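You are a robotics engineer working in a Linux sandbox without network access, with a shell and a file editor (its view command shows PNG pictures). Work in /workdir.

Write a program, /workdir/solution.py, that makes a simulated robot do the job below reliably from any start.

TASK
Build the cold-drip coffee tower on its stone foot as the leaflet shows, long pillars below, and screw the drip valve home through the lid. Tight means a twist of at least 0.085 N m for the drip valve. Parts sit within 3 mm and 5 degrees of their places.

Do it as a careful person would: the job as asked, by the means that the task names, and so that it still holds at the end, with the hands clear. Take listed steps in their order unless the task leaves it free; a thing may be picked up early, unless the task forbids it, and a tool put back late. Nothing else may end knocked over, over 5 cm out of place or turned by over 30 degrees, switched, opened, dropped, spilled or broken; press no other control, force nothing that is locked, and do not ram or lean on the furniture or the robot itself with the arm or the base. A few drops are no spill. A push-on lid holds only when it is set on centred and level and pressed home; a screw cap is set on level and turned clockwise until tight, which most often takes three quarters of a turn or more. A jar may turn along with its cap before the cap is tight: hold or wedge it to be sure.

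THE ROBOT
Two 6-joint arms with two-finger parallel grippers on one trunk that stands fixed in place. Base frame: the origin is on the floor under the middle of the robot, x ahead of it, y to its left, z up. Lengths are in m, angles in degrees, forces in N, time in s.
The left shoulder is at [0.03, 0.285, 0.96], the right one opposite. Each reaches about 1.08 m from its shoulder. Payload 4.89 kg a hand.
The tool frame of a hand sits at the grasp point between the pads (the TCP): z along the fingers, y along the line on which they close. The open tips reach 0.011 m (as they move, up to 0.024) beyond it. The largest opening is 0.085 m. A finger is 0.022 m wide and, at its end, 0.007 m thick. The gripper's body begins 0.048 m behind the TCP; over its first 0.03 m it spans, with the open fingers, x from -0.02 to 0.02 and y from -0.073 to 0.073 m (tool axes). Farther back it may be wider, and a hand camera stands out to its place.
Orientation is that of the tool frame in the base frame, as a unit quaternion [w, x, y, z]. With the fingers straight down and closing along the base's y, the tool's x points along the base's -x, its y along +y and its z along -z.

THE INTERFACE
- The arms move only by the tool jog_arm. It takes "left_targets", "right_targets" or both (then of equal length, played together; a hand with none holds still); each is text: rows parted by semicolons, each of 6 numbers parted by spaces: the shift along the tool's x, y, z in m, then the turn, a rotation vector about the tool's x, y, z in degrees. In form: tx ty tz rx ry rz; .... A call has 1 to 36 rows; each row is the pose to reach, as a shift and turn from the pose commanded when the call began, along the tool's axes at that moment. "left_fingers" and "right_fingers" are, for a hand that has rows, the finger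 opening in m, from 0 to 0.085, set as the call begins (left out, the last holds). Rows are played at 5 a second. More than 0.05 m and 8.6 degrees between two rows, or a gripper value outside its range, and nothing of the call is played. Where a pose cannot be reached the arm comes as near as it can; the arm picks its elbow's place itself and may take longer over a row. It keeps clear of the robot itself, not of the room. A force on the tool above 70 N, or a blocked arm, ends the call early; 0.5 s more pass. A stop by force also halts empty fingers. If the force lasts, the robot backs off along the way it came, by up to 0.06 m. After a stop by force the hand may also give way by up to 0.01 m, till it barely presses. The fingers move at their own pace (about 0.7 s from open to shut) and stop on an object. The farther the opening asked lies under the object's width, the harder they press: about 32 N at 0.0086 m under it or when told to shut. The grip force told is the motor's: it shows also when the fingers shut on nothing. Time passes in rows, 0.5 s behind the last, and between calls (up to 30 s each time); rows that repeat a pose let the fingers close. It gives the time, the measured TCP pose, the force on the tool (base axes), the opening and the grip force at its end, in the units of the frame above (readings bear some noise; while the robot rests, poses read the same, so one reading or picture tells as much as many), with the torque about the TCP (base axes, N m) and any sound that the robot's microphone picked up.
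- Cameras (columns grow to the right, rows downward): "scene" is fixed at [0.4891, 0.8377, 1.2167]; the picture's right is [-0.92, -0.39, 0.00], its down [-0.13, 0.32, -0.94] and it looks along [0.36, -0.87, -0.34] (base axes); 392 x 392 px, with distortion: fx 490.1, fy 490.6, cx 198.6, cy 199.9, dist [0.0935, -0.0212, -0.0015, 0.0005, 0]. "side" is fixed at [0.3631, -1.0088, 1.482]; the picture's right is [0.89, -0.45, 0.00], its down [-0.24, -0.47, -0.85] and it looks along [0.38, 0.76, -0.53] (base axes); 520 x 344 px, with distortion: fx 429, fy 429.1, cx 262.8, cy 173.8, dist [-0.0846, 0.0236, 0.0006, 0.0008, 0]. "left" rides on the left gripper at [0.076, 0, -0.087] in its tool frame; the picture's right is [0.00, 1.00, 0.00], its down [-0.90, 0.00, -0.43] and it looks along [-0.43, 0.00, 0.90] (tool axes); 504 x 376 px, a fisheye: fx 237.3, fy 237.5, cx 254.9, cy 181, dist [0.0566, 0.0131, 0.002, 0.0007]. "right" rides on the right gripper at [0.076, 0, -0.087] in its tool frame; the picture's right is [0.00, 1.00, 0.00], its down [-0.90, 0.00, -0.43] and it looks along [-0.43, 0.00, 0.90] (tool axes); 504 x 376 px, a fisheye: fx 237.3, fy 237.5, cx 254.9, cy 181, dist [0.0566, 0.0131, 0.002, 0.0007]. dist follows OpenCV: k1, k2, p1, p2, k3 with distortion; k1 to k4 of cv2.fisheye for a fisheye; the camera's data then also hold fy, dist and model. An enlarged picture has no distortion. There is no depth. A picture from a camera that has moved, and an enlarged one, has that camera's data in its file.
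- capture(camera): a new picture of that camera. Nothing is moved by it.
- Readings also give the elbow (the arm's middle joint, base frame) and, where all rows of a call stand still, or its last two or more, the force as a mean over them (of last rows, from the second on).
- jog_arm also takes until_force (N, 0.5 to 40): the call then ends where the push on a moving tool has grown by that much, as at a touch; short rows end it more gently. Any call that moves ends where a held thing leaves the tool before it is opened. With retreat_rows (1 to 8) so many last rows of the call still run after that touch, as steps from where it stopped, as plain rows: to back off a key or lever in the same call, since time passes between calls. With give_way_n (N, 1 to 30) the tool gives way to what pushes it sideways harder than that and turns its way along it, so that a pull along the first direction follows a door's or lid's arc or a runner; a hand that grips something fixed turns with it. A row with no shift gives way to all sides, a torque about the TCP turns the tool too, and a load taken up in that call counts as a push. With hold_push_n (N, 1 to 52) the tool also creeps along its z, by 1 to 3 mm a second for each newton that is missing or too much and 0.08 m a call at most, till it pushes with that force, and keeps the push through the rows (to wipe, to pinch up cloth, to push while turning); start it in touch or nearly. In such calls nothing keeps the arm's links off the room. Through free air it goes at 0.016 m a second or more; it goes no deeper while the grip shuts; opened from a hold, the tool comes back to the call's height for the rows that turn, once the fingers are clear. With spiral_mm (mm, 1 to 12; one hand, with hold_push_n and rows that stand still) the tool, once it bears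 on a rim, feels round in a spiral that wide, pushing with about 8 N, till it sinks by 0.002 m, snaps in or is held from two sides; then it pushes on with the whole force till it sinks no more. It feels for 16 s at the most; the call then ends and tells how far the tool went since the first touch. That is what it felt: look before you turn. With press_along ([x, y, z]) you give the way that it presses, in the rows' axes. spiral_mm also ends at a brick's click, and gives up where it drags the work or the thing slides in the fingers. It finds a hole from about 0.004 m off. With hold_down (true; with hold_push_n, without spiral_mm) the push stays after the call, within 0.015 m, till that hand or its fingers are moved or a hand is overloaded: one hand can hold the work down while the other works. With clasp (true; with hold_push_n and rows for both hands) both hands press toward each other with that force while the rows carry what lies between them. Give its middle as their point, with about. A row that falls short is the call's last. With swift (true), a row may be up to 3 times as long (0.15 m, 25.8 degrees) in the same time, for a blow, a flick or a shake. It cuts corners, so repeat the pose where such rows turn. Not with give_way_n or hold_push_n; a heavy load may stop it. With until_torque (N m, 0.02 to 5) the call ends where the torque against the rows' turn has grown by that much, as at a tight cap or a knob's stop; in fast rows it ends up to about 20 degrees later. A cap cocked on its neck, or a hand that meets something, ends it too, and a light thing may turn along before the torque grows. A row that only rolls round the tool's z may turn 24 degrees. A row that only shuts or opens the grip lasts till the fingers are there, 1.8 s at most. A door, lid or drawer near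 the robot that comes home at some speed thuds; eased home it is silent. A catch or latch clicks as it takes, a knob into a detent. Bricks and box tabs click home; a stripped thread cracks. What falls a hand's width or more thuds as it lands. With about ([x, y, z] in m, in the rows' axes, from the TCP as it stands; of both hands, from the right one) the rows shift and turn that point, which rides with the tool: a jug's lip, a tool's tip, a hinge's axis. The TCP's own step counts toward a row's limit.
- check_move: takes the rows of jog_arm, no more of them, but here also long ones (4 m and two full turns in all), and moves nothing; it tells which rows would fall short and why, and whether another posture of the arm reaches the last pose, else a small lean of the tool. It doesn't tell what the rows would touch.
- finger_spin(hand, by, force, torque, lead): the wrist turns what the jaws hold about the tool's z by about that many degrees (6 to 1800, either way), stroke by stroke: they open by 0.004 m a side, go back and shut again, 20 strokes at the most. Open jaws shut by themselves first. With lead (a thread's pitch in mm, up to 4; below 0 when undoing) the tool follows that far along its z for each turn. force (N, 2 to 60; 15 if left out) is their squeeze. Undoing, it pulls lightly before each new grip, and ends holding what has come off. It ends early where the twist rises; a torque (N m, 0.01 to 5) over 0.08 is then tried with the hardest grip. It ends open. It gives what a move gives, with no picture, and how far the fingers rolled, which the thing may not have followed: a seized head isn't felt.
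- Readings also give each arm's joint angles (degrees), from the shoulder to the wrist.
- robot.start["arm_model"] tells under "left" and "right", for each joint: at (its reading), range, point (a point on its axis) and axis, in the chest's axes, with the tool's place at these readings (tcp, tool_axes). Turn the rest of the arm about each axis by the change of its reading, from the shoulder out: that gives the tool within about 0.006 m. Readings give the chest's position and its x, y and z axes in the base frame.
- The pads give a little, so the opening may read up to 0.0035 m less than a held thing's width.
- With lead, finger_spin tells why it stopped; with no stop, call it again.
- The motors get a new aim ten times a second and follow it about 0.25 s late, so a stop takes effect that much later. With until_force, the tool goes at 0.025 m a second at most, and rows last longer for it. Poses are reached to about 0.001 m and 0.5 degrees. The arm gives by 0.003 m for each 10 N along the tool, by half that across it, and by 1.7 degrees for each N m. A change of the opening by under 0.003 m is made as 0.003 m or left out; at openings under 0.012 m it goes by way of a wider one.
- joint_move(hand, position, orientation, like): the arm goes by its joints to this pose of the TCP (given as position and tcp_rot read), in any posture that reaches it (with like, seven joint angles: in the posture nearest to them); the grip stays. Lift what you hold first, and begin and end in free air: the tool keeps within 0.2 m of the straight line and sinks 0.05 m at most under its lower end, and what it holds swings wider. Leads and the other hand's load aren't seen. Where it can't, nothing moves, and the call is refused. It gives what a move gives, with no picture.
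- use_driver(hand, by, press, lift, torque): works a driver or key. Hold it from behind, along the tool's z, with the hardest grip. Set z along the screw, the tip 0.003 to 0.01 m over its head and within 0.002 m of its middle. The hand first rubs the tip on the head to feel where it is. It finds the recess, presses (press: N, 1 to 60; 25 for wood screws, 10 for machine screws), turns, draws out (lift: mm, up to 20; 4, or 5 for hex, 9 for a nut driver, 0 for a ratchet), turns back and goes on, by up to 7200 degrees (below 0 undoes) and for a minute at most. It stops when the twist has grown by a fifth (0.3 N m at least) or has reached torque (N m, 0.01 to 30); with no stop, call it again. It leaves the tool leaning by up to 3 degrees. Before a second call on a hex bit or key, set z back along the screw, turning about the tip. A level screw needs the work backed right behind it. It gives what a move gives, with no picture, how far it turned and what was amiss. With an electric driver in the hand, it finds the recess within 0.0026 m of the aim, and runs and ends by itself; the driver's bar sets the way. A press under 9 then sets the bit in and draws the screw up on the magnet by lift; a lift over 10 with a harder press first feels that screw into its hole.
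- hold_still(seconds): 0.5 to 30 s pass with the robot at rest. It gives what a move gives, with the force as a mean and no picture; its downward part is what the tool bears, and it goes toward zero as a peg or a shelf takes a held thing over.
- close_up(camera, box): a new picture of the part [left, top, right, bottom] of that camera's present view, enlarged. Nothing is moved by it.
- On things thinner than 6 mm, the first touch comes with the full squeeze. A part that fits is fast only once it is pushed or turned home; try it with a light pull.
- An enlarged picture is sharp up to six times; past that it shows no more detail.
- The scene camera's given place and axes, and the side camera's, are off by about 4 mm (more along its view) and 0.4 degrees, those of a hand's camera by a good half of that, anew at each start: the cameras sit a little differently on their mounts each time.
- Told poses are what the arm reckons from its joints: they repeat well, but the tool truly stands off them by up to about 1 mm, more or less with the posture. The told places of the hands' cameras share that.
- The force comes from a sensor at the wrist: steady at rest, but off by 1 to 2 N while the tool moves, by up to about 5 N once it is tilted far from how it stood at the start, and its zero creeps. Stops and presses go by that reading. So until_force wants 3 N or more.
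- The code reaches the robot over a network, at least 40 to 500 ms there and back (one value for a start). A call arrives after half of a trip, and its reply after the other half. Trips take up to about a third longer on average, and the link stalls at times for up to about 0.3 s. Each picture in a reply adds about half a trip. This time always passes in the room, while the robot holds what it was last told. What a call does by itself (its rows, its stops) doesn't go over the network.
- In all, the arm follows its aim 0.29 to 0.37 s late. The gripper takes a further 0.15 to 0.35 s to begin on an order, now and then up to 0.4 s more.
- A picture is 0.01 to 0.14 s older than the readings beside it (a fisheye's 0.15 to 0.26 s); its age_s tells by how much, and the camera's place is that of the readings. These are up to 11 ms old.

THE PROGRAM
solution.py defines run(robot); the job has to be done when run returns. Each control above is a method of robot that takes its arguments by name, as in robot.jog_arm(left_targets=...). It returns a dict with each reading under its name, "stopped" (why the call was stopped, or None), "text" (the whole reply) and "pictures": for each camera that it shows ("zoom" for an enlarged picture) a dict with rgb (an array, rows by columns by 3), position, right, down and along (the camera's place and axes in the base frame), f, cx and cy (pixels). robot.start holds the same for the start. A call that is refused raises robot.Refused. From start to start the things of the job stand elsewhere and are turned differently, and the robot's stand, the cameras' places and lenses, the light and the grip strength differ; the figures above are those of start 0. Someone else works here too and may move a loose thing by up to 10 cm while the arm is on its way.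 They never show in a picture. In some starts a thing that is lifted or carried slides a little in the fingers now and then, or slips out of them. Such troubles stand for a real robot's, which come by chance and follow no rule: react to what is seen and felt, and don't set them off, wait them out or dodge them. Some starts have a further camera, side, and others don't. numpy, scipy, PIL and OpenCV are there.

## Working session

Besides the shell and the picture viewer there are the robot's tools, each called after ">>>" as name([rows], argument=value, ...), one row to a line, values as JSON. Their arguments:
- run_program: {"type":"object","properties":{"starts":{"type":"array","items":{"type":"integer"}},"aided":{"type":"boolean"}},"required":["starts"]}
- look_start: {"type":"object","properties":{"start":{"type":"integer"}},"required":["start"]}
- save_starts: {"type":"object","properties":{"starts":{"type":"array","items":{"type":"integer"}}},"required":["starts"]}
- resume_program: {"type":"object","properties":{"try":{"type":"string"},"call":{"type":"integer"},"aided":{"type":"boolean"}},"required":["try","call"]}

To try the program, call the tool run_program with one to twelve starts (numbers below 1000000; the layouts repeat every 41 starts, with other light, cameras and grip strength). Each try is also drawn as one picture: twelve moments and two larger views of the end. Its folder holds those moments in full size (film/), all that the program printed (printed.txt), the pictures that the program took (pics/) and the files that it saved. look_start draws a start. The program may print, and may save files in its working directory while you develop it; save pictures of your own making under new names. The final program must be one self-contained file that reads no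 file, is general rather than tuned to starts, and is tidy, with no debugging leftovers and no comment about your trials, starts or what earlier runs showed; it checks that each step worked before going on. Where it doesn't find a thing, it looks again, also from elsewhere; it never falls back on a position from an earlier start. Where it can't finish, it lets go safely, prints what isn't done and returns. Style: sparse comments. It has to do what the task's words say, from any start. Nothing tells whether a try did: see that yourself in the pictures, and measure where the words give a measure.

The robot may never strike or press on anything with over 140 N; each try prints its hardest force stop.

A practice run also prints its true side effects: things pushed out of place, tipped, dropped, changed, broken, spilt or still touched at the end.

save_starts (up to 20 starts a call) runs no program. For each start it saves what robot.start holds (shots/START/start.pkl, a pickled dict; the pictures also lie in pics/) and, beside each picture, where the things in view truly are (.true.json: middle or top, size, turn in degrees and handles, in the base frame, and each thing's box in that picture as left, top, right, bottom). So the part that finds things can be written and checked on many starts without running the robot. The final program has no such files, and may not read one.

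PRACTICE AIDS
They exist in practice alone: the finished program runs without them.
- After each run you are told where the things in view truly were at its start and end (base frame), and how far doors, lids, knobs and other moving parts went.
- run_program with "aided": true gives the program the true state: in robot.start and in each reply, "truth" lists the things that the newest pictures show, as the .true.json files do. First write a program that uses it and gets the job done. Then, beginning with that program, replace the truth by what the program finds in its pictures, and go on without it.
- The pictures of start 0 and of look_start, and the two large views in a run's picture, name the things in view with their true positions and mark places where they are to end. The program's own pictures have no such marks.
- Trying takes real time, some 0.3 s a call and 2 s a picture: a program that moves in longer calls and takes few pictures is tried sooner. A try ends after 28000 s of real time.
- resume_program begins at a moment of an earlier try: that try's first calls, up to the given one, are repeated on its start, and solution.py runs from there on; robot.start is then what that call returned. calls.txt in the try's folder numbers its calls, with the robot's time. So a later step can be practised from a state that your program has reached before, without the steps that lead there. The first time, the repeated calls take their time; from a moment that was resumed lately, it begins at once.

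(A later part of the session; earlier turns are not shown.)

```bash
cd /workdir; cat > solution.py <<'EOF'
import numpy as np
from PIL import Image
def run(robot):
    for n,(cam,box) in enumerate([('side',[305,75,455,200]),('side',[330,80,400,150]),('side',[380,100,450,170]),('side',[310,130,380,200]),('scene',[0,105,150,265]),('scene',[10,110,80,190]),('scene',[60,110,140,190]),('scene',[30,170,130,260]),('side',[260,180,400,320]),('side',[185,115,325,230]),('scene',[180,145,300,265]),('scene',[100,200,170,270]),('scene',[120,280,200,370])]):
        r=robot.close_up(camera=cam,box=box)
        p=r['pictures']['zoom']
        print(p['rgb'].shape,{k:v for k,v in p.items() if k!='rgb'})
    print(r['text'])
    print(r.keys())
EOF
python3 -c "
import json,glob,pickle
for s in range(40):
    T={}
    for f in glob.glob(f'shots/{s}/pics/*.true.json'):
        for t in json.load(open(f))['things']:
            T[(t['name'],tuple(t['centre']))]=t
    d=pickle.load(open(f'shots/{s}/start.pkl','rb'))
    print(s,len(d['pictures']),' | '.join(f\"{k[0].split()[-1][:5]} {k[1][0]:.3f},{k[1][1]:.3f},{T[k]['foot_top_z'][0]}\"+(f\" T{T[k]['tilt']}\" if T[k]['tilt'] else '') for k in sorted(T) if 'pillar' not in k[0] and 'board' not in k[0]), set(k[0] for k in T)-{'coffee carafe','drip valve','globe lid','grounds beaker','long pillar','short pillar','ring shelf','stemmed filter','tower foot','water globe'})
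"
```

```text
0 4 caraf 0.801,0.275,0.748 | valve 0.792,-0.500,0.748 | lid 1.013,-0.393,0.74 | beake 0.794,-0.305,0.748 | shelf 0.832,0.079,0.748 | shelf 1.016,0.236,0.748 | filte 0.792,-0.405,0.748 | foot 0.835,-0.130,0.74 | globe 1.000,0.011,0.748 set()
1 4 caraf 0.794,0.407,0.748 | valve 0.742,-0.350,0.748 | lid 0.810,-0.378,0.748 | beake 0.744,-0.155,0.748 | shelf 0.773,0.246,0.748 | shelf 0.941,0.414,0.748 | filte 0.940,-0.349,0.739 T16 | foot 0.785,0.020,0.74 | globe 0.938,0.208,0.748 {'wide glassware board'}
2 4 caraf 0.776,0.275,0.748 | valve 0.742,-0.450,0.748 | lid 0.966,-0.464,0.74 | beake 0.744,-0.255,0.748 | shelf 0.783,0.141,0.748 | shelf 0.910,0.282,0.748 | filte 0.858,-0.453,0.748 | foot 0.785,-0.080,0.74 | globe 0.946,-0.019,0.74 {'pillar board'}
3 4 caraf 0.773,0.370,0.748 | valve 0.792,-0.350,0.748 | lid 0.977,-0.337,0.738 T18 | beake 0.794,-0.155,0.748 | shelf 0.832,0.229,0.748 | shelf 0.976,0.432,0.748 | filte 0.814,-0.296,0.748 | foot 0.835,0.020,0.74 | globe 1.000,0.122,0.731 T14 {'wide glassware board'}
4 4 caraf 0.765,0.266,0.748 | valve 0.742,-0.450,0.748 | lid 0.958,-0.343,0.74 | beake 0.744,-0.255,0.748 | shelf 0.782,0.130,0.748 | shelf 0.918,0.261,0.748 | filte 0.742,-0.355,0.748 | foot 0.785,-0.080,0.74 | globe 0.951,0.019,0.732 T12 {'pillar board'}
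5 4 caraf 0.762,0.340,0.748 | valve 0.742,-0.400,0.748 | lid 0.915,-0.403,0.748 | beake 0.744,-0.205,0.748 | shelf 0.771,0.178,0.748 | shelf 0.962,0.374,0.748 | filte 0.967,-0.260,0.74 | foot 0.785,-0.030,0.74 | globe 0.948,0.049,0.74 {'wide glassware board'}
6 4 caraf 0.721,0.266,0.748 | valve 0.742,-0.500,0.748 | lid 0.906,-0.520,0.748 | beake 0.744,-0.305,0.748 | shelf 0.787,0.101,0.748 | shelf 0.925,0.232,0.748 | filte 0.809,-0.494,0.748 | foot 0.785,-0.130,0.74 | globe 0.946,-0.157,0.74 {'pillar board'}
7 4 caraf 0.819,0.326,0.748 | valve 0.792,-0.450,0.748 | lid 0.969,-0.448,0.748 | beake 0.794,-0.255,0.748 | shelf 0.822,0.138,0.748 | shelf 0.966,0.261,0.748 | filte 1.018,-0.335,0.74 | foot 0.835,-0.080,0.74 | globe 0.990,0.021,0.735 T15 {'wide glassware board'}
8 4 caraf 0.728,0.448,0.748 | valve 0.742,-0.300,0.748 | lid 0.968,-0.159,0.74 | beake 0.744,-0.105,0.748 | shelf 0.782,0.279,0.748 | shelf 0.918,0.411,0.748 | filte 0.742,-0.205,0.748 | foot 0.785,0.070,0.74 | globe 0.951,0.146,0.74 {'wide glassware board'}
9 4 caraf 0.724,0.343,0.748 | valve 0.742,-0.400,0.748 | lid 0.862,-0.436,0.748 | beake 0.744,-0.205,0.748 | shelf 0.773,0.186,0.748 | shelf 0.908,0.319,0.748 | filte 0.725,-0.340,0.748 | foot 0.785,-0.030,0.74 | globe 0.938,-0.027,0.74 {'pillar board'}
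10 4 caraf 0.712,0.386,0.748 | valve 0.742,-0.350,0.748 | lid 0.966,-0.369,0.74 | beake 0.744,-0.155,0.748 | shelf 0.771,0.241,0.748 | shelf 0.880,0.415,0.748 | filte 0.970,-0.183,0.74 | foot 0.785,0.020,0.74 | globe 0.935,0.197,0.748 set()
11 4 caraf 0.742,0.420,0.748 | valve 0.742,-0.350,0.748 | lid 0.845,-0.389,0.748 | beake 0.744,-0.155,0.748 | shelf 0.782,0.229,0.748 | shelf 0.948,0.432,0.748 | filte 0.963,-0.216,0.74 | foot 0.785,0.020,0.74 | globe 0.952,0.078,0.74 {'wide glassware board'}
12 4 caraf 0.711,0.367,0.748 | valve 0.742,-0.400,0.748 | lid 0.964,-0.238,0.74 | beake 0.744,-0.205,0.748 | shelf 0.782,0.179,0.748 | shelf 0.895,0.374,0.748 | filte 0.940,-0.441,0.737 T15 | foot 0.785,-0.030,0.74 | globe 0.951,0.124,0.748 {'pillar board'}
13 4 caraf 0.762,0.368,0.748 | valve 0.742,-0.400,0.748 | lid 0.949,-0.355,0.74 | beake 0.744,-0.205,0.748 | shelf 0.771,0.172,0.748 | shelf 0.909,0.301,0.748 | filte 0.742,-0.305,0.748 | foot 0.785,-0.030,0.74 | globe 0.936,0.137,0.748 {'pillar board'}
14 4 caraf 0.751,0.325,0.748 | valve 0.742,-0.400,0.748 | lid 0.888,-0.410,0.748 | beake 0.744,-0.205,0.748 | shelf 0.782,0.179,0.748 | shelf 0.941,0.379,0.748 | filte 0.742,-0.305,0.748 | foot 0.785,-0.030,0.74 | globe 0.955,0.097,0.748 {'pillar board'}
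15 4 caraf 0.749,0.306,0.748 | valve 0.742,-0.400,0.748 | lid 0.960,-0.288,0.74 | beake 0.744,-0.205,0.748 | shelf 0.782,0.179,0.748 | shelf 0.918,0.311,0.748 | filte 0.846,-0.422,0.748 | foot 0.785,-0.030,0.74 | globe 0.966,0.072,0.734 T14 {'wide glassware board'}
16 4 caraf 0.761,0.370,0.748 | valve 0.742,-0.400,0.748 | lid 0.964,-0.343,0.74 | beake 0.744,-0.205,0.748 | shelf 0.782,0.179,0.748 | shelf 0.918,0.311,0.748 | filte 0.754,-0.345,0.748 | foot 0.785,-0.030,0.74 | globe 0.949,-0.084,0.74 {'wide glassware board'}
17 4 caraf 0.760,0.308,0.748 | valve 0.742,-0.450,0.748 | lid 0.850,-0.465,0.748 | beake 0.744,-0.255,0.748 | shelf 0.782,0.155,0.748 | shelf 0.923,0.281,0.748 | filte 0.968,-0.428,0.74 | foot 0.785,-0.080,0.74 | globe 0.927,0.069,0.748 {'pillar board'}
18 4 caraf 0.759,0.345,0.748 | valve 0.742,-0.400,0.748 | lid 0.905,-0.425,0.748 | beake 0.744,-0.205,0.748 | shelf 0.771,0.167,0.748 | shelf 0.902,0.304,0.748 | filte 0.778,-0.337,0.748 | foot 0.785,-0.030,0.74 | globe 0.938,0.141,0.748 {'wide glassware board'}
19 4 caraf 0.772,0.372,0.748 | valve 0.742,-0.400,0.748 | lid 0.940,-0.433,0.737 T11 | beake 0.744,-0.205,0.748 | shelf 0.772,0.196,0.748 | shelf 0.915,0.321,0.748 | filte 0.745,-0.344,0.748 | foot 0.785,-0.030,0.74 | globe 0.957,0.069,0.74 {'wide glassware board'}
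20 4 caraf 0.746,0.302,0.748 | valve 0.742,-0.450,0.748 | lid 0.966,-0.383,0.74 | beake 0.744,-0.255,0.748 | shelf 0.772,0.135,0.748 | shelf 0.933,0.316,0.748 | filte 0.742,-0.355,0.748 | foot 0.785,-0.080,0.74 | globe 0.937,0.098,0.748 {'pillar board'}
21 4 caraf 0.750,0.395,0.748 | valve 0.742,-0.350,0.748 | lid 0.935,-0.345,0.737 T13 | beake 0.744,-0.155,0.748 | shelf 0.782,0.229,0.748 | shelf 0.918,0.361,0.748 | filte 0.836,-0.363,0.748 | foot 0.785,0.020,0.74 | globe 0.950,0.040,0.74 {'pillar board'}
22 4 caraf 0.766,0.354,0.748 | valve 0.792,-0.400,0.748 | lid 0.936,-0.423,0.748 | beake 0.794,-0.205,0.748 | shelf 0.830,0.171,0.748 | shelf 0.952,0.376,0.748 | filte 0.844,-0.396,0.748 | foot 0.835,-0.030,0.74 | globe 0.998,0.151,0.748 {'wide glassware board'}
23 4 caraf 0.762,0.473,0.748 | valve 0.742,-0.300,0.748 | lid 0.821,-0.333,0.748 | beake 0.744,-0.105,0.748 | shelf 0.782,0.279,0.748 | shelf 0.918,0.411,0.748 | filte 0.742,-0.205,0.748 | foot 0.785,0.070,0.74 | globe 0.947,0.168,0.733 T12 {'pillar board'}
24 4 caraf 0.753,0.372,0.748 | valve 0.742,-0.400,0.748 | lid 1.049,-0.400,0.74 | beake 0.744,-0.205,0.748 | shelf 0.786,0.168,0.748 | shelf 0.915,0.307,0.748 | filte 0.754,-0.347,0.748 | foot 0.785,-0.030,0.74 | globe 0.947,-0.030,0.74 set()
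25 4 caraf 0.787,0.379,0.748 | valve 0.742,-0.400,0.748 | lid 0.800,-0.434,0.748 | beake 0.744,-0.205,0.748 | shelf 0.771,0.176,0.748 | shelf 0.953,0.319,0.748 | filte 0.742,-0.305,0.748 | foot 0.785,-0.030,0.74 | globe 0.947,0.063,0.74 {'wide glassware board'}
26 4 caraf 0.742,0.373,0.748 | valve 0.742,-0.400,0.748 | lid 0.850,-0.415,0.748 | beake 0.744,-0.205,0.748 | shelf 0.778,0.176,0.748 | shelf 0.910,0.356,0.748 | filte 0.937,-0.422,0.738 T19 | foot 0.785,-0.030,0.74 | globe 0.948,0.090,0.748 {'wide glassware board'}
27 4 caraf 0.746,0.293,0.748 | valve 0.742,-0.450,0.748 | lid 0.969,-0.425,0.74 | beake 0.744,-0.255,0.748 | shelf 0.778,0.127,0.748 | shelf 0.902,0.319,0.748 | filte 0.969,-0.281,0.74 | foot 0.785,-0.080,0.74 | globe 0.930,0.087,0.748 {'wide glassware board'}
28 4 caraf 0.724,0.309,0.748 | valve 0.742,-0.450,0.748 | lid 0.925,-0.449,0.735 T20 | beake 0.744,-0.255,0.748 | shelf 0.782,0.129,0.748 | shelf 0.916,0.334,0.748 | filte 0.954,-0.317,0.74 | foot 0.785,-0.080,0.74 | globe 0.921,0.113,0.748 {'pillar board'}
29 4 caraf 0.724,0.377,0.748 | valve 0.742,-0.400,0.748 | lid 0.885,-0.409,0.748 | beake 0.744,-0.205,0.748 | shelf 0.782,0.179,0.748 | shelf 0.918,0.311,0.748 | filte 0.742,-0.305,0.748 | foot 0.785,-0.030,0.74 | globe 0.949,0.004,0.74 {'wide glassware board'}
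30 4 caraf 0.764,0.315,0.748 | valve 0.792,-0.450,0.748 | lid 0.985,-0.480,0.738 T13 | beake 0.794,-0.255,0.748 | shelf 0.828,0.162,0.748 | shelf 0.970,0.287,0.748 | filte 1.013,-0.341,0.74 | foot 0.835,-0.080,0.74 | globe 1.004,-0.056,0.74 {'pillar board'}
31 4 caraf 0.748,0.314,0.748 | valve 0.742,-0.400,0.748 | lid 0.820,-0.440,0.748 | beake 0.744,-0.205,0.748 | shelf 0.787,0.172,0.748 | shelf 0.918,0.309,0.748 | filte 0.939,-0.399,0.738 T16 | foot 0.785,-0.030,0.74 | globe 0.936,-0.052,0.74 {'pillar board'}
32 4 caraf 0.758,0.426,0.748 | valve 0.742,-0.350,0.748 | lid 0.969,-0.267,0.74 | beake 0.744,-0.155,0.748 | shelf 0.782,0.229,0.748 | shelf 0.918,0.361,0.748 | filte 0.793,-0.333,0.748 | foot 0.785,0.020,0.74 | globe 0.940,0.049,0.74 {'pillar board'}
33 4 caraf 0.781,0.406,0.748 | valve 0.742,-0.350,0.748 | lid 0.969,-0.314,0.74 | beake 0.744,-0.155,0.748 | shelf 0.782,0.229,0.748 | shelf 0.958,0.422,0.748 | filte 0.720,-0.295,0.748 | foot 0.785,0.020,0.74 | globe 0.942,0.115,0.734 T11 {'wide glassware board'}
34 4 caraf 0.773,0.364,0.748 | valve 0.792,-0.400,0.748 | lid 0.878,-0.407,0.748 | beake 0.794,-0.205,0.748 | shelf 0.832,0.179,0.748 | shelf 0.968,0.311,0.748 | filte 1.020,-0.305,0.74 | foot 0.835,-0.030,0.74 | globe 0.988,0.156,0.748 {'pillar board'}
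35 4 caraf 0.717,0.406,0.748 | valve 0.742,-0.350,0.748 | lid 0.877,-0.375,0.748 | beake 0.744,-0.155,0.748 | shelf 0.785,0.217,0.748 | shelf 0.918,0.352,0.748 | filte 0.742,-0.255,0.748 | foot 0.785,0.020,0.74 | globe 0.945,0.057,0.74 {'wide glassware board'}
36 4 caraf 0.712,0.424,0.748 | valve 0.742,-0.350,0.748 | lid 0.937,-0.364,0.737 T12 | beake 0.744,-0.155,0.748 | shelf 0.782,0.251,0.748 | shelf 0.905,0.395,0.748 | filte 0.742,-0.255,0.748 | foot 0.785,0.020,0.74 | globe 0.946,0.191,0.748 set()
37 4 caraf 0.713,0.299,0.748 | valve 0.742,-0.450,0.748 | lid 0.968,-0.395,0.74 | beake 0.744,-0.255,0.748 | shelf 0.784,0.123,0.748 | shelf 0.917,0.258,0.748 | filte 0.742,-0.355,0.748 | foot 0.785,-0.080,0.74 | globe 0.951,-0.095,0.74 {'wide glassware board'}
38 4 caraf 0.779,0.460,0.748 | valve 0.742,-0.300,0.748 | lid 0.953,-0.236,0.74 | beake 0.744,-0.105,0.748 | shelf 0.784,0.295,0.748 | shelf 0.920,0.427,0.748 | filte 0.760,-0.244,0.748 | foot 0.785,0.070,0.74 | globe 0.954,0.056,0.74 {'pillar board'}
39 4 caraf 0.750,0.245,0.748 | valve 0.742,-0.500,0.748 | lid 0.912,-0.532,0.748 | beake 0.744,-0.305,0.748 | shelf 0.782,0.079,0.748 | shelf 0.918,0.211,0.748 | filte 0.805,-0.489,0.748 | foot 0.785,-0.130,0.74 | globe 0.950,-0.121,0.74 {'wide glassware board'}
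```

>>> run_program(starts=[0], aided=true)

```text
start 0: the program ran to its end; ended at 3 s after 13 calls; force stops 0; side effects: none; picture: runs/003_start0/film.png
truly, at the start (base frame, m): tower foot middle [0.835, -0.13, 0.752], turned -90.0 degrees; long pillar middle [0.945, -0.295, 0.812], turned -90.0 degrees; long pillar middle [0.945, -0.365, 0.812], turned -90.0 degrees; long pillar middle [0.945, -0.435, 0.812], turned -90.0 degrees; ring shelf middle [0.832, 0.079, 0.757], turned -90.0 degrees; short pillar middle [0.88, -0.295, 0.795], turned -90.0 degrees; short pillar middle [0.88, -0.365, 0.795], turned -90.0 degrees; short pillar middle [0.88, -0.435, 0.795], turned -90.0 degrees; ring shelf middle [1.016, 0.236, 0.757], turned -170.0 degrees; coffee carafe middle [0.801, 0.275, 0.791], turned -96.0 degrees; grounds beaker middle [0.794, -0.305, 0.786], turned -90.0 degrees; stemmed filter middle [0.792, -0.405, 0.793], turned -90.0 degrees; water globe middle [1.0, 0.011, 0.789], turned -148.0 degrees; globe lid middle [1.013, -0.393, 0.753], turned 164.0 degrees; drip valve middle [0.792, -0.5, 0.803], turned 90.0 degrees
truly, at the end (base frame, m): tower foot middle [0.835, -0.13, 0.752], turned -90.0 degrees; long pillar middle [0.945, -0.295, 0.812], turned -90.0 degrees; long pillar middle [0.945, -0.365, 0.812], turned -90.0 degrees; long pillar middle [0.945, -0.435, 0.812], turned -90.0 degrees; ring shelf middle [0.832, 0.079, 0.757], turned -90.0 degrees; short pillar middle [0.88, -0.295, 0.795], turned -90.0 degrees; short pillar middle [0.88, -0.365, 0.795], turned -90.0 degrees; short pillar middle [0.88, -0.435, 0.795], turned -90.0 degrees; ring shelf middle [1.016, 0.236, 0.757], turned -170.0 degrees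; coffee carafe middle [0.801, 0.275, 0.791], turned -96.0 degrees; grounds beaker middle [0.794, -0.305, 0.786], turned -90.0 degrees; stemmed filter middle [0.792, -0.405, 0.793], turned -90.0 degrees; water globe middle [1.0, 0.011, 0.789], turned -148.0 degrees; globe lid middle [1.013, -0.393, 0.753], turned 164.0 degrees; drip valve middle [0.792, -0.5, 0.803], turned 90.0 degrees
476]), 'along': array([ 0.3844,  0.7554, -0.5306]), 'f': 2110.7, 'cx': -146.5, 'cy': 216.9, 'age_s': 0.016}
(392, 392, 3) {'position': array([0.4891, 0.8377, 1.2167]), 'right': array([-0.9219, -0.3874,  0.    ]), 'down': array([-0.1336,  0.3181, -0.9386]), 'along': array([ 0.3636, -0.8653, -0.345 ]), 'f': 1206.8, 'cx': 483.2, 'cy': 232.0, 'age_s': 0.014}
(392, 392, 3) {'position': array([0.4891, 0.8377, 1.2167]), 'right': array([-0.9219, -0.3874,  0.    ]), 'down': array([-0.1336,  0.3181, -0.9386]), 'along': array([ 0.3636, -0.8653, -0.345 ]), 'f': 2422.1, 'cx': 946.7, 'cy': 439.6, 'age_s': 0.032}
(392, 392, 3) {'position': array([0.4891, 0.8377, 1.2167]), 'right': array([-0.9219, -0.3874,  0.    ]), 'down': array([-0.1336,  0.3181, -0.9386]), 'along': array([ 0.3636, -0.8653, -0.345 ]), 'f': 2412.3, 'cx': 678.2, 'cy': 439.8, 'age_s': 0.016}
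(392, 392, 3) {'position': array([0.4891, 0.8377, 1.2167]), 'right': array([-0.9219, -0.3874,  0.    ]), 'down': array([-0.1336,  0.3181, -0.9386]), 'along': array([ 0.3636, -0.8653, -0.345 ]), 'f': 1951.2, 'cx': 664.5, 'cy': 135.8, 'age_s': 0.024}
(347, 520, 3) {'position': array([ 0.3631, -1.0088,  1.482 ]), 'right': array([ 0.8912, -0.4535,  0.    ]), 'down': array([-0.2407, -0.4729, -0.8476]), 'along': array([ 0.3844,  0.7554, -0.5306]), 'f': 1044.7, 'cx': 93.6, 'cy': -15.3, 'age_s': 0.041}
(347, 520, 3) {'position': array([ 0.3631, -1.0088,  1.482 ]), 'right': array([ 0.8912, -0.4535,  0.    ]), 'down': array([-0.2407, -0.4729, -0.8476]), 'along': array([ 0.3844,  0.7554, -0.5306]), 'f': 1287.6, 'cx': 283.7, 'cy': 177.3, 'age_s': 0.035}
(392, 392, 3) {'position': array([0.4891, 0.8377, 1.2167]), 'right': array([-0.9219, -0.3874,  0.    ]), 'down': array([-0.1336,  0.3181, -0.9386]), 'along': array([ 0.3636, -0.8653, -0.345 ]), 'f': 1605.0, 'cx': 61.0, 'cy': 179.3, 'age_s': 0.043}
(392, 392, 3) {'position': array([0.4891, 0.8377, 1.2167]), 'right': array([-0.9219, -0.3874,  0.    ]), 'down': array([-0.1336,  0.3181, -0.9386]), 'along': array([ 0.3636, -0.8653, -0.345 ]), 'f': 2751.4, 'cx': 551.8, 'cy': -0.6, 'age_s': 0.017}
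(392, 392, 3) {'position': array([0.4891, 0.8377, 1.2167]), 'right': array([-0.9219, -0.3874,  0.    ]), 'down': array([-0.1336,  0.3181, -0.9386]), 'along': array([ 0.3636, -0.8653, -0.345 ]), 'f': 2167.2, 'cx': 366.0, 'cy': -352.6, 'age_s': 0.015}
4.42 times; it has an f, cx and cy of its own
dict_keys(['stopped', 'text', '4.42 times; it has an f, cx and cy of its own', 'truth', 'pictures'])
```

```bash
cd /workdir; ls -R runs/003_start0; cat runs/003_start0/calls.txt; cd runs/003_start0/pics; python3 -c "
from PIL import Image
import glob
fs=sorted(glob.glob('*zoom*.png'))
ims=[Image.open(f) for f in fs]
def sheet(ims,n,name):
    W=max(i.width for i in ims);H=max(i.height for i in ims)
    S=Image.new('RGB',(W*n,H*((len(ims)+n-1)//n)))
    for k,i in enumerate(ims): S.paste(i,(k%n*W,k//n*H))
    S.save(name)
sheet(ims[:4],2,'/tmp/a.png');sheet(ims[4:8],2,'/tmp/b.png');sheet(ims[8:],3,'/tmp/c.png')
"
```

```text
runs/003_start0:
calls.txt
film
film.png
pics
printed.txt
solution.py

runs/003_start0/film:
00_0s.png
01_0s.png
02_0s.png
03_0s.png
04_0s.png
05_0s.png
06_3s.png
07_3s.png
08_3s.png
09_3s.png
10_3s.png
11_3s.png

runs/003_start0/pics:
000_left.json
000_left.png
000_right.json
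000_right.png
000_scene.json
000_scene.png
000_side.json
000_side.png
001_zoom.json
001_zoom.png
002_zoom.json
002_zoom.png
003_zoom.json
003_zoom.png
004_zoom.json
004_zoom.png
005_zoom.json
005_zoom.png
006_zoom.json
006_zoom.png
007_zoom.json
007_zoom.png
008_zoom.json
008_zoom.png
009_zoom.json
009_zoom.png
010_zoom.json
010_zoom.png
011_zoom.json
011_zoom.png
012_zoom.json
012_zoom.png
013_zoom.json
013_zoom.png
1 0.1 s close_up
2 0.4 s close_up
3 0.6 s close_up
4 0.9 s close_up
5 1.1 s close_up
6 1.4 s close_up
7 1.6 s close_up
8 1.9 s close_up
9 2.1 s close_up
10 2.4 s close_up
11 2.6 s close_up
12 2.9 s close_up
13 3.1 s close_up
```

View /tmp/a.png

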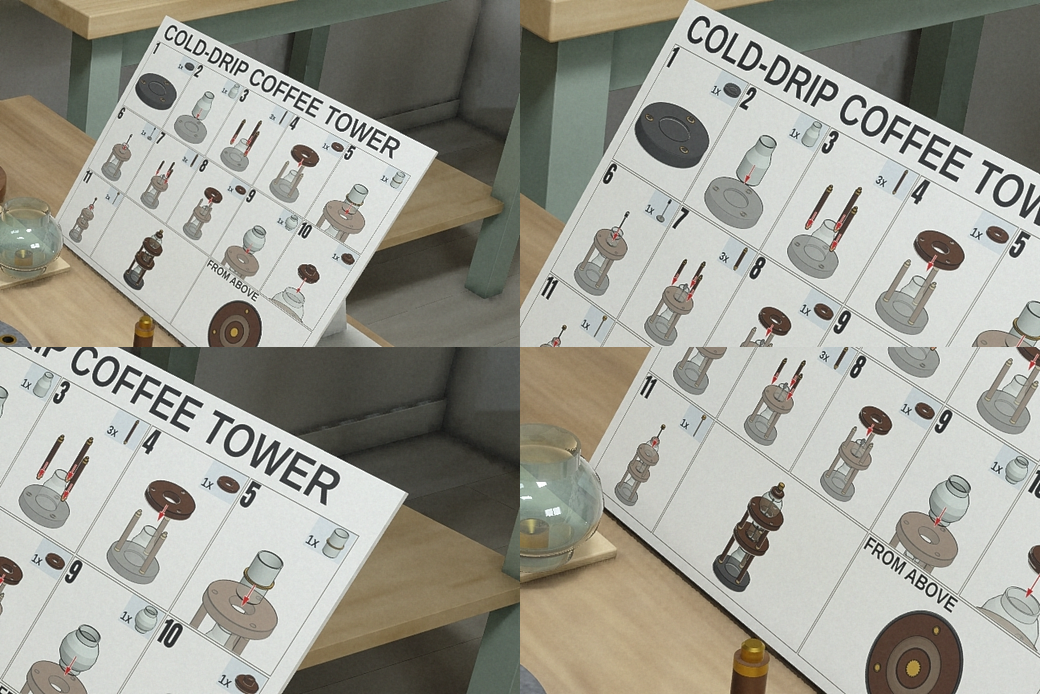

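View /tmp/b.png

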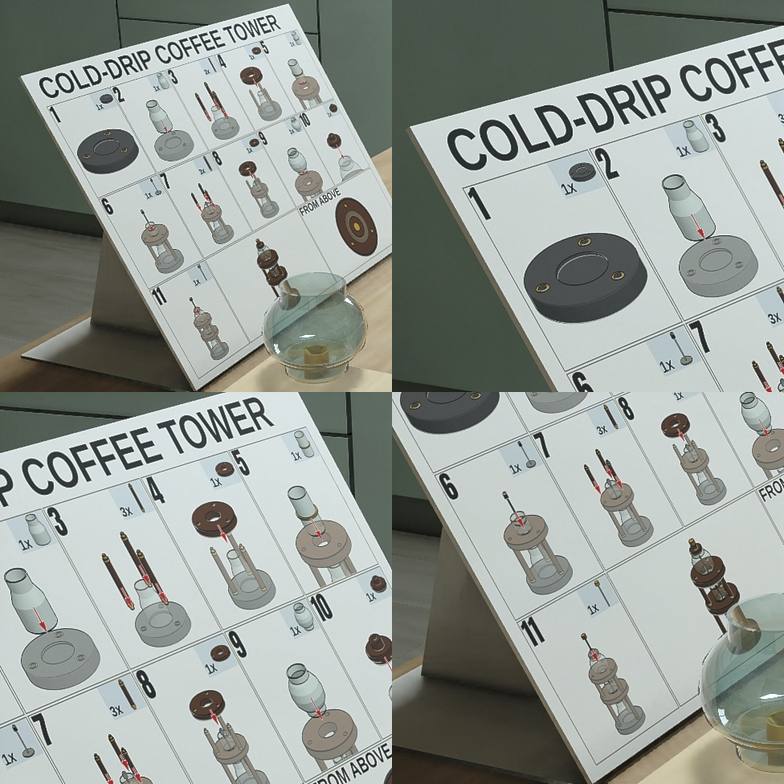

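View /tmp/c.png

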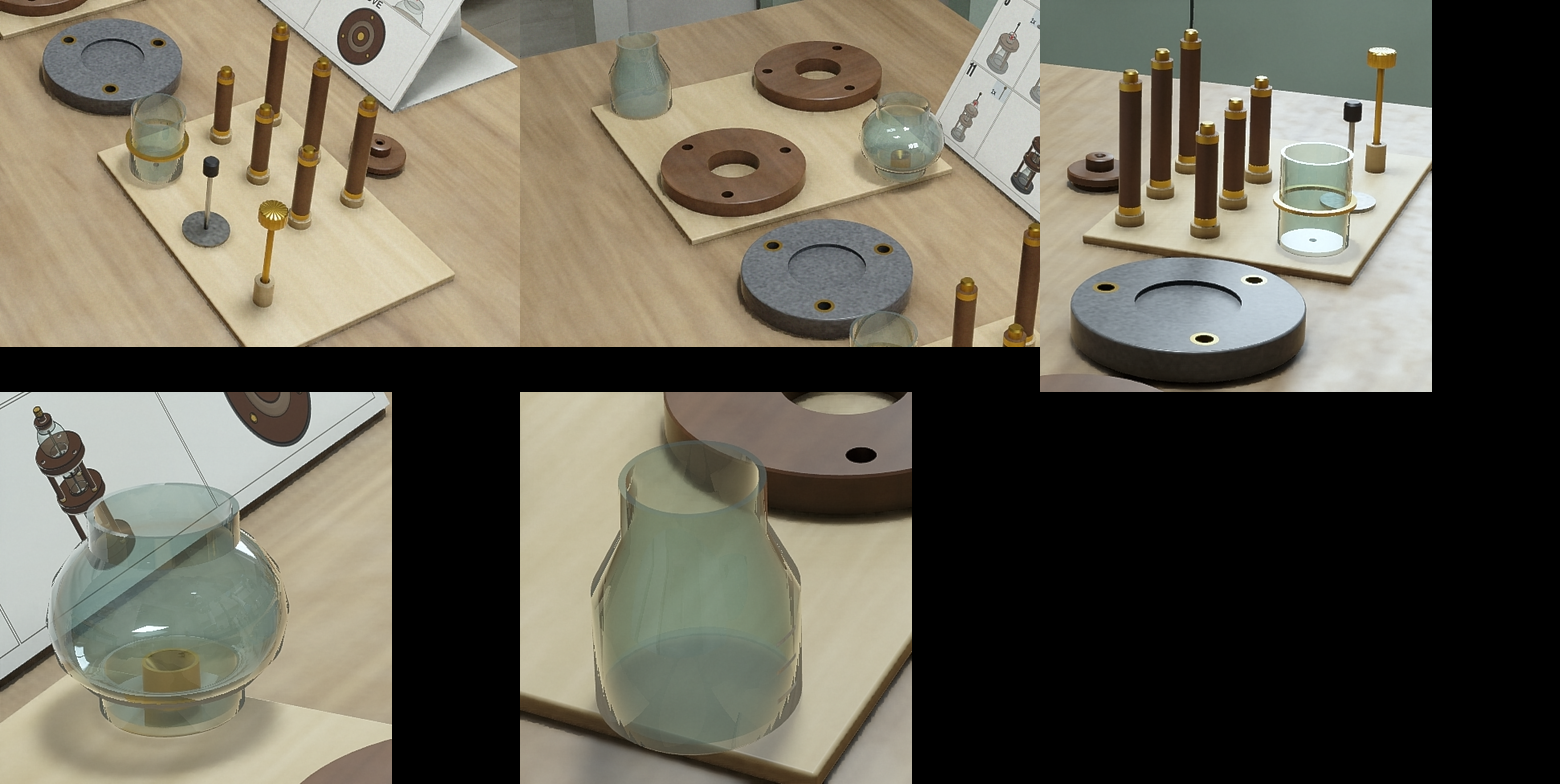

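View /workdir/runs/003_start0/film.png

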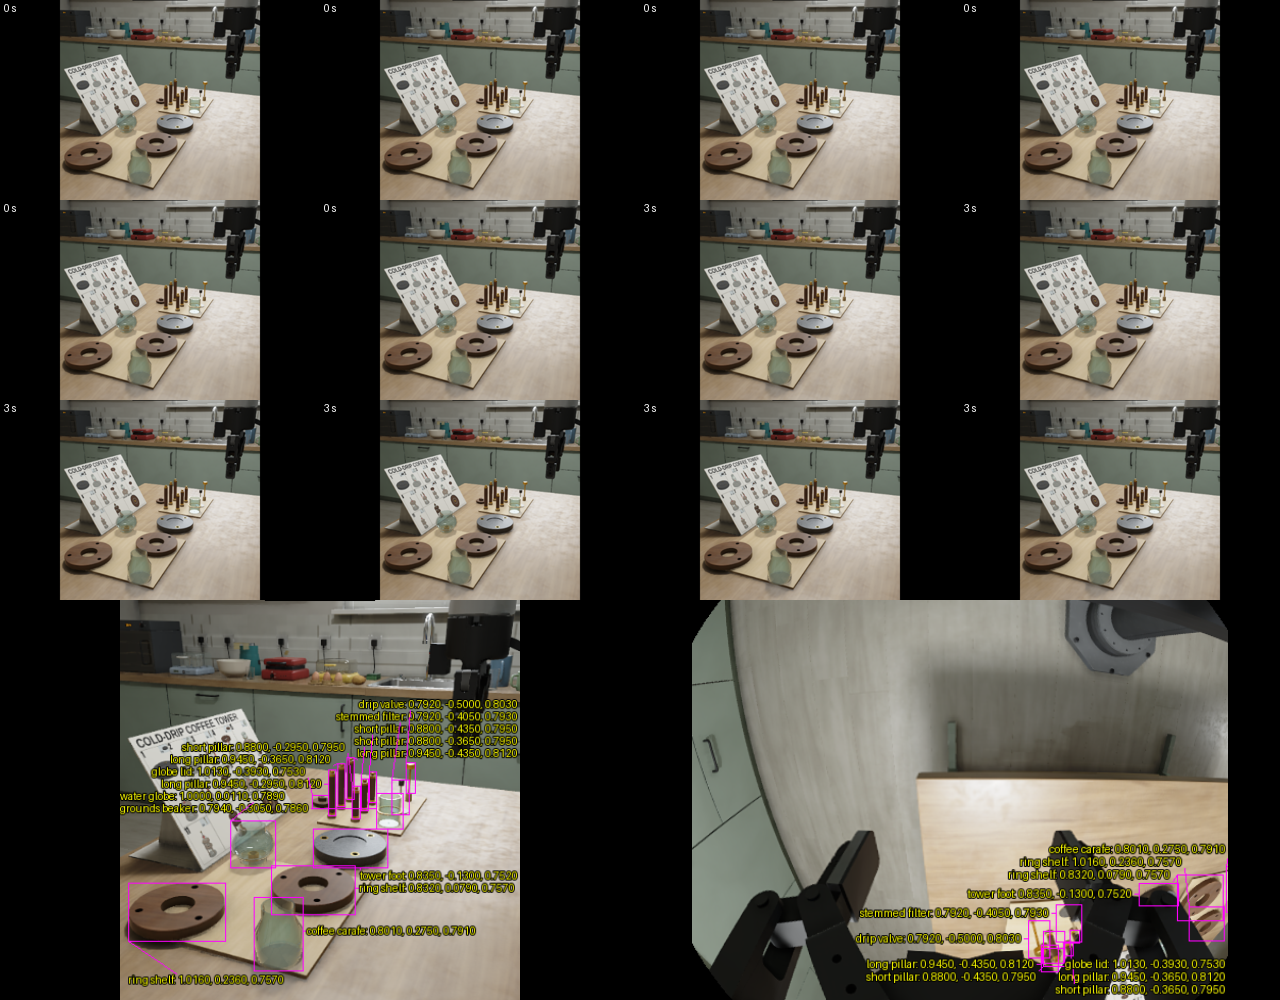

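```bash
cd /workdir; python3 -c "
from PIL import Image
import json
S=Image.new('RGB',(4*400,4*300))
for k,s in enumerate([1,3,6,12,19,24,28,30]):
    for j,c in enumerate(['scene','side']):
        i=Image.open(f'shots/{s}/pics/000_{c}.png'); print(s,c,i.size,json.load(open(f'shots/{s}/pics/000_{c}.json'))['position'],end=' ');i.thumbnail((400,300))
        S.paste(i,((k%2*2+j)*400,k//2*300))
    d=json.load(open(f'shots/{s}/pics/000_left.json'));print(Image.open(f'shots/{s}/pics/000_left.png').size,d['f'],d['model'],d['dist'])
S.save('/tmp/a.png')
"
```

```text
1 scene (392, 392) [0.2687, -0.6845, 1.2521] 1 side (520, 344) [0.4038, -0.799, 1.8353] (504, 376) 237.3 fisheye [0.0566, 0.0131, 0.002, 0.0007]
3 scene (392, 392) [0.3557, -0.7401, 1.1912] 3 side (520, 344) [0.1999, -1.2798, 1.7914] (504, 376) 237.3 fisheye [0.0566, 0.0131, 0.002, 0.0007]
6 scene (392, 392) [0.5901, -0.9901, 1.2577] 6 side (520, 344) [0.5767, 0.5296, 1.5944] (504, 376) 237.3 fisheye [0.0566, 0.0131, 0.002, 0.0007]
12 scene (392, 392) [0.3125, 1.1731, 1.4001] 12 side (520, 344) [1.2504, 0.6656, 1.4486] (504, 376) 237.3 fisheye [0.0566, 0.0131, 0.002, 0.0007]
19 scene (392, 392) [0.0852, -1.0869, 1.2856] 19 side (520, 344) [0.5847, 0.5091, 1.7058] (504, 376) 237.3 fisheye [0.0566, 0.0131, 0.002, 0.0007]
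24 scene (392, 392) [0.3671, 0.903, 1.1189] 24 side (520, 344) [0.3404, -0.9639, 1.4959] (504, 376) 237.3 fisheye [0.0566, 0.0131, 0.002, 0.0007]
28 scene (392, 392) [0.3129, 0.8035, 1.1843] 28 side (520, 344) [1.0911, 0.4958, 1.6741] (504, 376) 237.3 fisheye [0.0566, 0.0131, 0.002, 0.0007]
30 scene (392, 392) [0.1179, -0.7086, 1.1779] 30 side (520, 344) [0.614, -0.6513, 1.6754] (504, 376) 237.3 fisheye [0.0566, 0.0131, 0.002, 0.0007]
```

View /tmp/a.png

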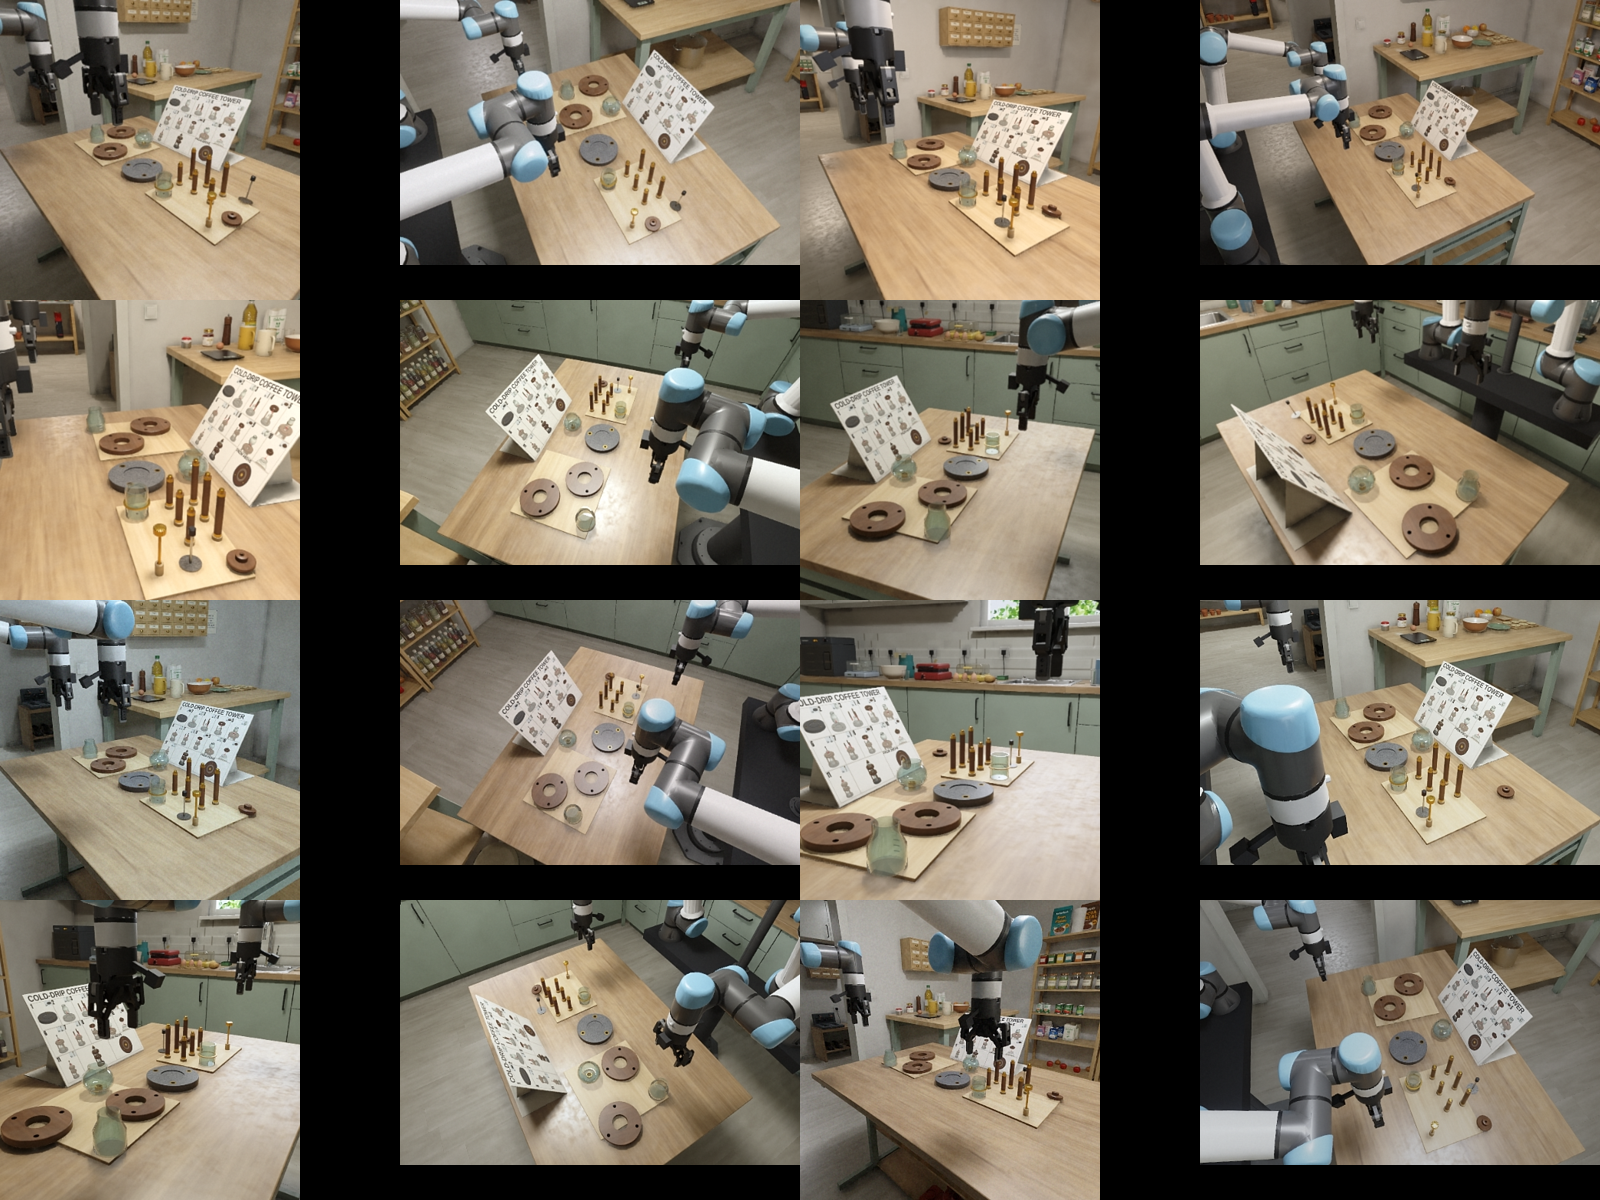

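```bash
mkdir -p /workdir/dev; cd /workdir/dev; cat > explib.py <<'EOF'
import math, json, pickle
import numpy as np, cv2
from scipy.spatial.transform import Rotation as Rot
UP=np.array([0,0,1.])
def unit(v):
    v=np.asarray(v,float); return v/np.linalg.norm(v)
def rot(axis,deg): return Rot.from_rotvec(unit(axis)*math.radians(deg)).as_matrix()
def quat(q): return Rot.from_quat([q[1],q[2],q[3],q[0]]).as_matrix()
def tool(yaw,tilt):
    "yaw: heading of -x of the tool; tilt>0 leans the fingers toward that heading"
    return rot(UP,yaw)@rot([0,1,0],-tilt)@np.diag([-1.,1,-1])
BASE={'left':np.array([.06,.42,.96]),'right':np.array([.06,-.42,.96])}
SG={'left':-1,'right':1}
def ik(hand,p,R):
    s=SG[hand]; z=R[:,2]; w=p-.242*z-BASE[hand]
    r=math.hypot(w[0],w[1]); psi=math.atan2(w[1],w[0])-math.asin(s*.134/r)
    h=np.array([math.cos(psi),math.sin(psi),0]); a=np.array([-h[1],h[0],0])
    d5=unit(np.cross(z,a)); j=w-.1*d5; u,v=j@h,j[2]; L=math.hypot(u,v)
    c=(L*L-.425**2-.392**2)/(2*.425*.392)
    if abs(c)>1: return None,.817-L
    q4=math.acos(c); q2=math.atan2(u,v)-math.atan2(.392*math.sin(q4),.425+.392*c)
    q5=q2+q4+math.pi/2-math.atan2(d5@h,d5[2]); q6=math.acos(s*z@a)
    q7=s*math.atan2(np.cross(-d5,R[:,0])@z,-d5@R[:,0])
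    return np.degrees([s*psi,q2,q4,q5,q6,q7]),.817-L
class Bot:
    def __init__(s,robot):
        s.r=robot; s.last={}; s.take(robot.start)
        s.cmd={h:s.pose(h) for h in BASE}; s.n=0
    def take(s,r):
        s.last.update(r); return r
    def pose(s,h): return np.array(s.last[h+'_position']),quat(s.last[h+'_tcp_rot'])
    def force(s,h): return np.array(s.last[h+'_ft_force'])
    def torque(s,h): return np.array(s.last[h+'_wrist_torque'])
    def rows(s,h,poses,fingers=None,**kw):
        p0,R0=s.cmd[h]
        t=';'.join(' '.join('%.5f'%v for v in [*(R0.T@(p-p0)),*Rot.from_matrix(R0.T@R).as_rotvec(degrees=True)]) for p,R in poses)
        a={h+'_targets':t}
        if fingers is not None: a[h+'_fingers']=fingers
        r=s.take(s.r.jog_arm(**a,**kw))
        s.cmd[h]=poses[-1] if not r['stopped'] and not kw else s.pose(h)
        return r
    def move(s,h,p,R=None,step=.04,deg=7,fingers=None,via=None,**kw):
        p0,R0=s.cmd[h]; p=np.array(p,float); R=R0 if R is None else R
        rv=Rot.from_matrix(R@R0.T).as_rotvec()
        n=max(1,math.ceil(max(np.linalg.norm(p-p0)/step,np.degrees(np.linalg.norm(rv))/deg)))
        P=[(p0+(p-p0)*k/n,Rot.from_rotvec(rv*k/n).as_matrix()@R0) for k in range(1,n+1)]
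        for i in range(0,n,20):
            r=s.rows(h,P[i:i+20],fingers,**kw)
            if r['stopped']: print('STOP',r['stopped']); break
        return r
    def grip(s,h,w,n=5): return s.rows(h,[s.cmd[h]]*n,w)
    def zoom(s,cam,pt,half):
        c=s.r.capture(camera=cam)['pictures'][cam]
        uv=project(c,np.array([pt]))[0]
        return s.r.close_up(camera=cam,box=[float(uv[0]-half*1.34),float(uv[1]-half),float(uv[0]+half*1.34),float(uv[1]+half)])
def project(c,P):
    q=(np.asarray(P)-c['position'])@np.array([c['right'],c['down'],c['along']]).T
    x,y=q[:,0]/q[:,2],q[:,1]/q[:,2]
    if c.get('model')=='fisheye':
        r=np.hypot(x,y)+1e-12; t=np.arctan(r); k=c['dist']; d=t*(1+k[0]*t**2+k[1]*t**4+k[2]*t**6+k[3]*t**8)/r
        x,y=x*d,y*d
    elif c.get('model')=='radial':
        k=c['dist'];r2=x*x+y*y;d=1+k[0]*r2+k[1]*r2*r2
        x,y=x*d+2*k[2]*x*y+k[3]*(r2+2*x*x),y*d+k[2]*(r2+2*y*y)+2*k[3]*x*y
    return np.c_[c['f']*x+c['cx'],c.get('fy',c['f'])*y+c['cy']]
def truth(r):
    t=r['truth']; return t['things'] if isinstance(t,dict) else t
EOF
cat > e1.py <<'EOF'
def run(robot):
    b=Bot(robot)
    print(str(robot.start['truth'])[:600])
    for h in BASE: print(ik(h,*b.pose(h)),b.last[h+'_joint angles'])
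    r=b.move('left',[.72,.17,1.0],tool(0,0))
    print(r['text'],r.keys(),r['pictures'].keys())
    r=robot.capture(camera='left'); print(r['text'],r.keys())
    r=b.move('right',[.70,-.35,1.0],tool(0,0))
    r=robot.capture(camera='right')
    print(r['pictures']['right'].keys())
    r=b.move('right',[.72,-.35,.92],tool(0,10))
    r=robot.capture(camera='right')
    for pt in [(.88,-.365,.8),(.794,-.305,.786),(.792,-.405,.793),(.792,-.5,.803),(1.013,-.393,.753)]:
        r=b.zoom('right',pt,60)
    print(r['text'],{k:v for k,v in r['pictures']['zoom'].items() if k!='rgb'})
    print(robot.check_move(right_targets='0 0 -0.1 0 0 0; -0.3 0 -0.1 0 0 0')['text'])
    print(robot.hold_still(seconds=.5)['text'])
EOF
cat explib.py e1.py > ../solution.py
cat > sheet.py <<'EOF'
import sys,glob
from PIL import Image,ImageDraw
def sheet(fs,n,name='/tmp/a.png',scale=1):
    ims=[Image.open(f).convert('RGB') for f in fs]
    if scale!=1: ims=[i.resize((int(i.width*scale),int(i.height*scale)),Image.LANCZOS) for i in ims]
    W=max(i.width for i in ims);H=max(i.height for i in ims)
    S=Image.new('RGB',(W*n,H*((len(ims)+n-1)//n)))
    for k,i in enumerate(ims):
        ImageDraw.Draw(i).text((2,2),fs[k].split('/')[-1][:-4],fill=(255,0,255)); S.paste(i,(k%n*W,k//n*H))
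    S.save(name)
if __name__=='__main__':
    sheet(sys.argv[3:],int(sys.argv[1]),scale=float(sys.argv[2]))
EOF
```

```text
(no output)
```

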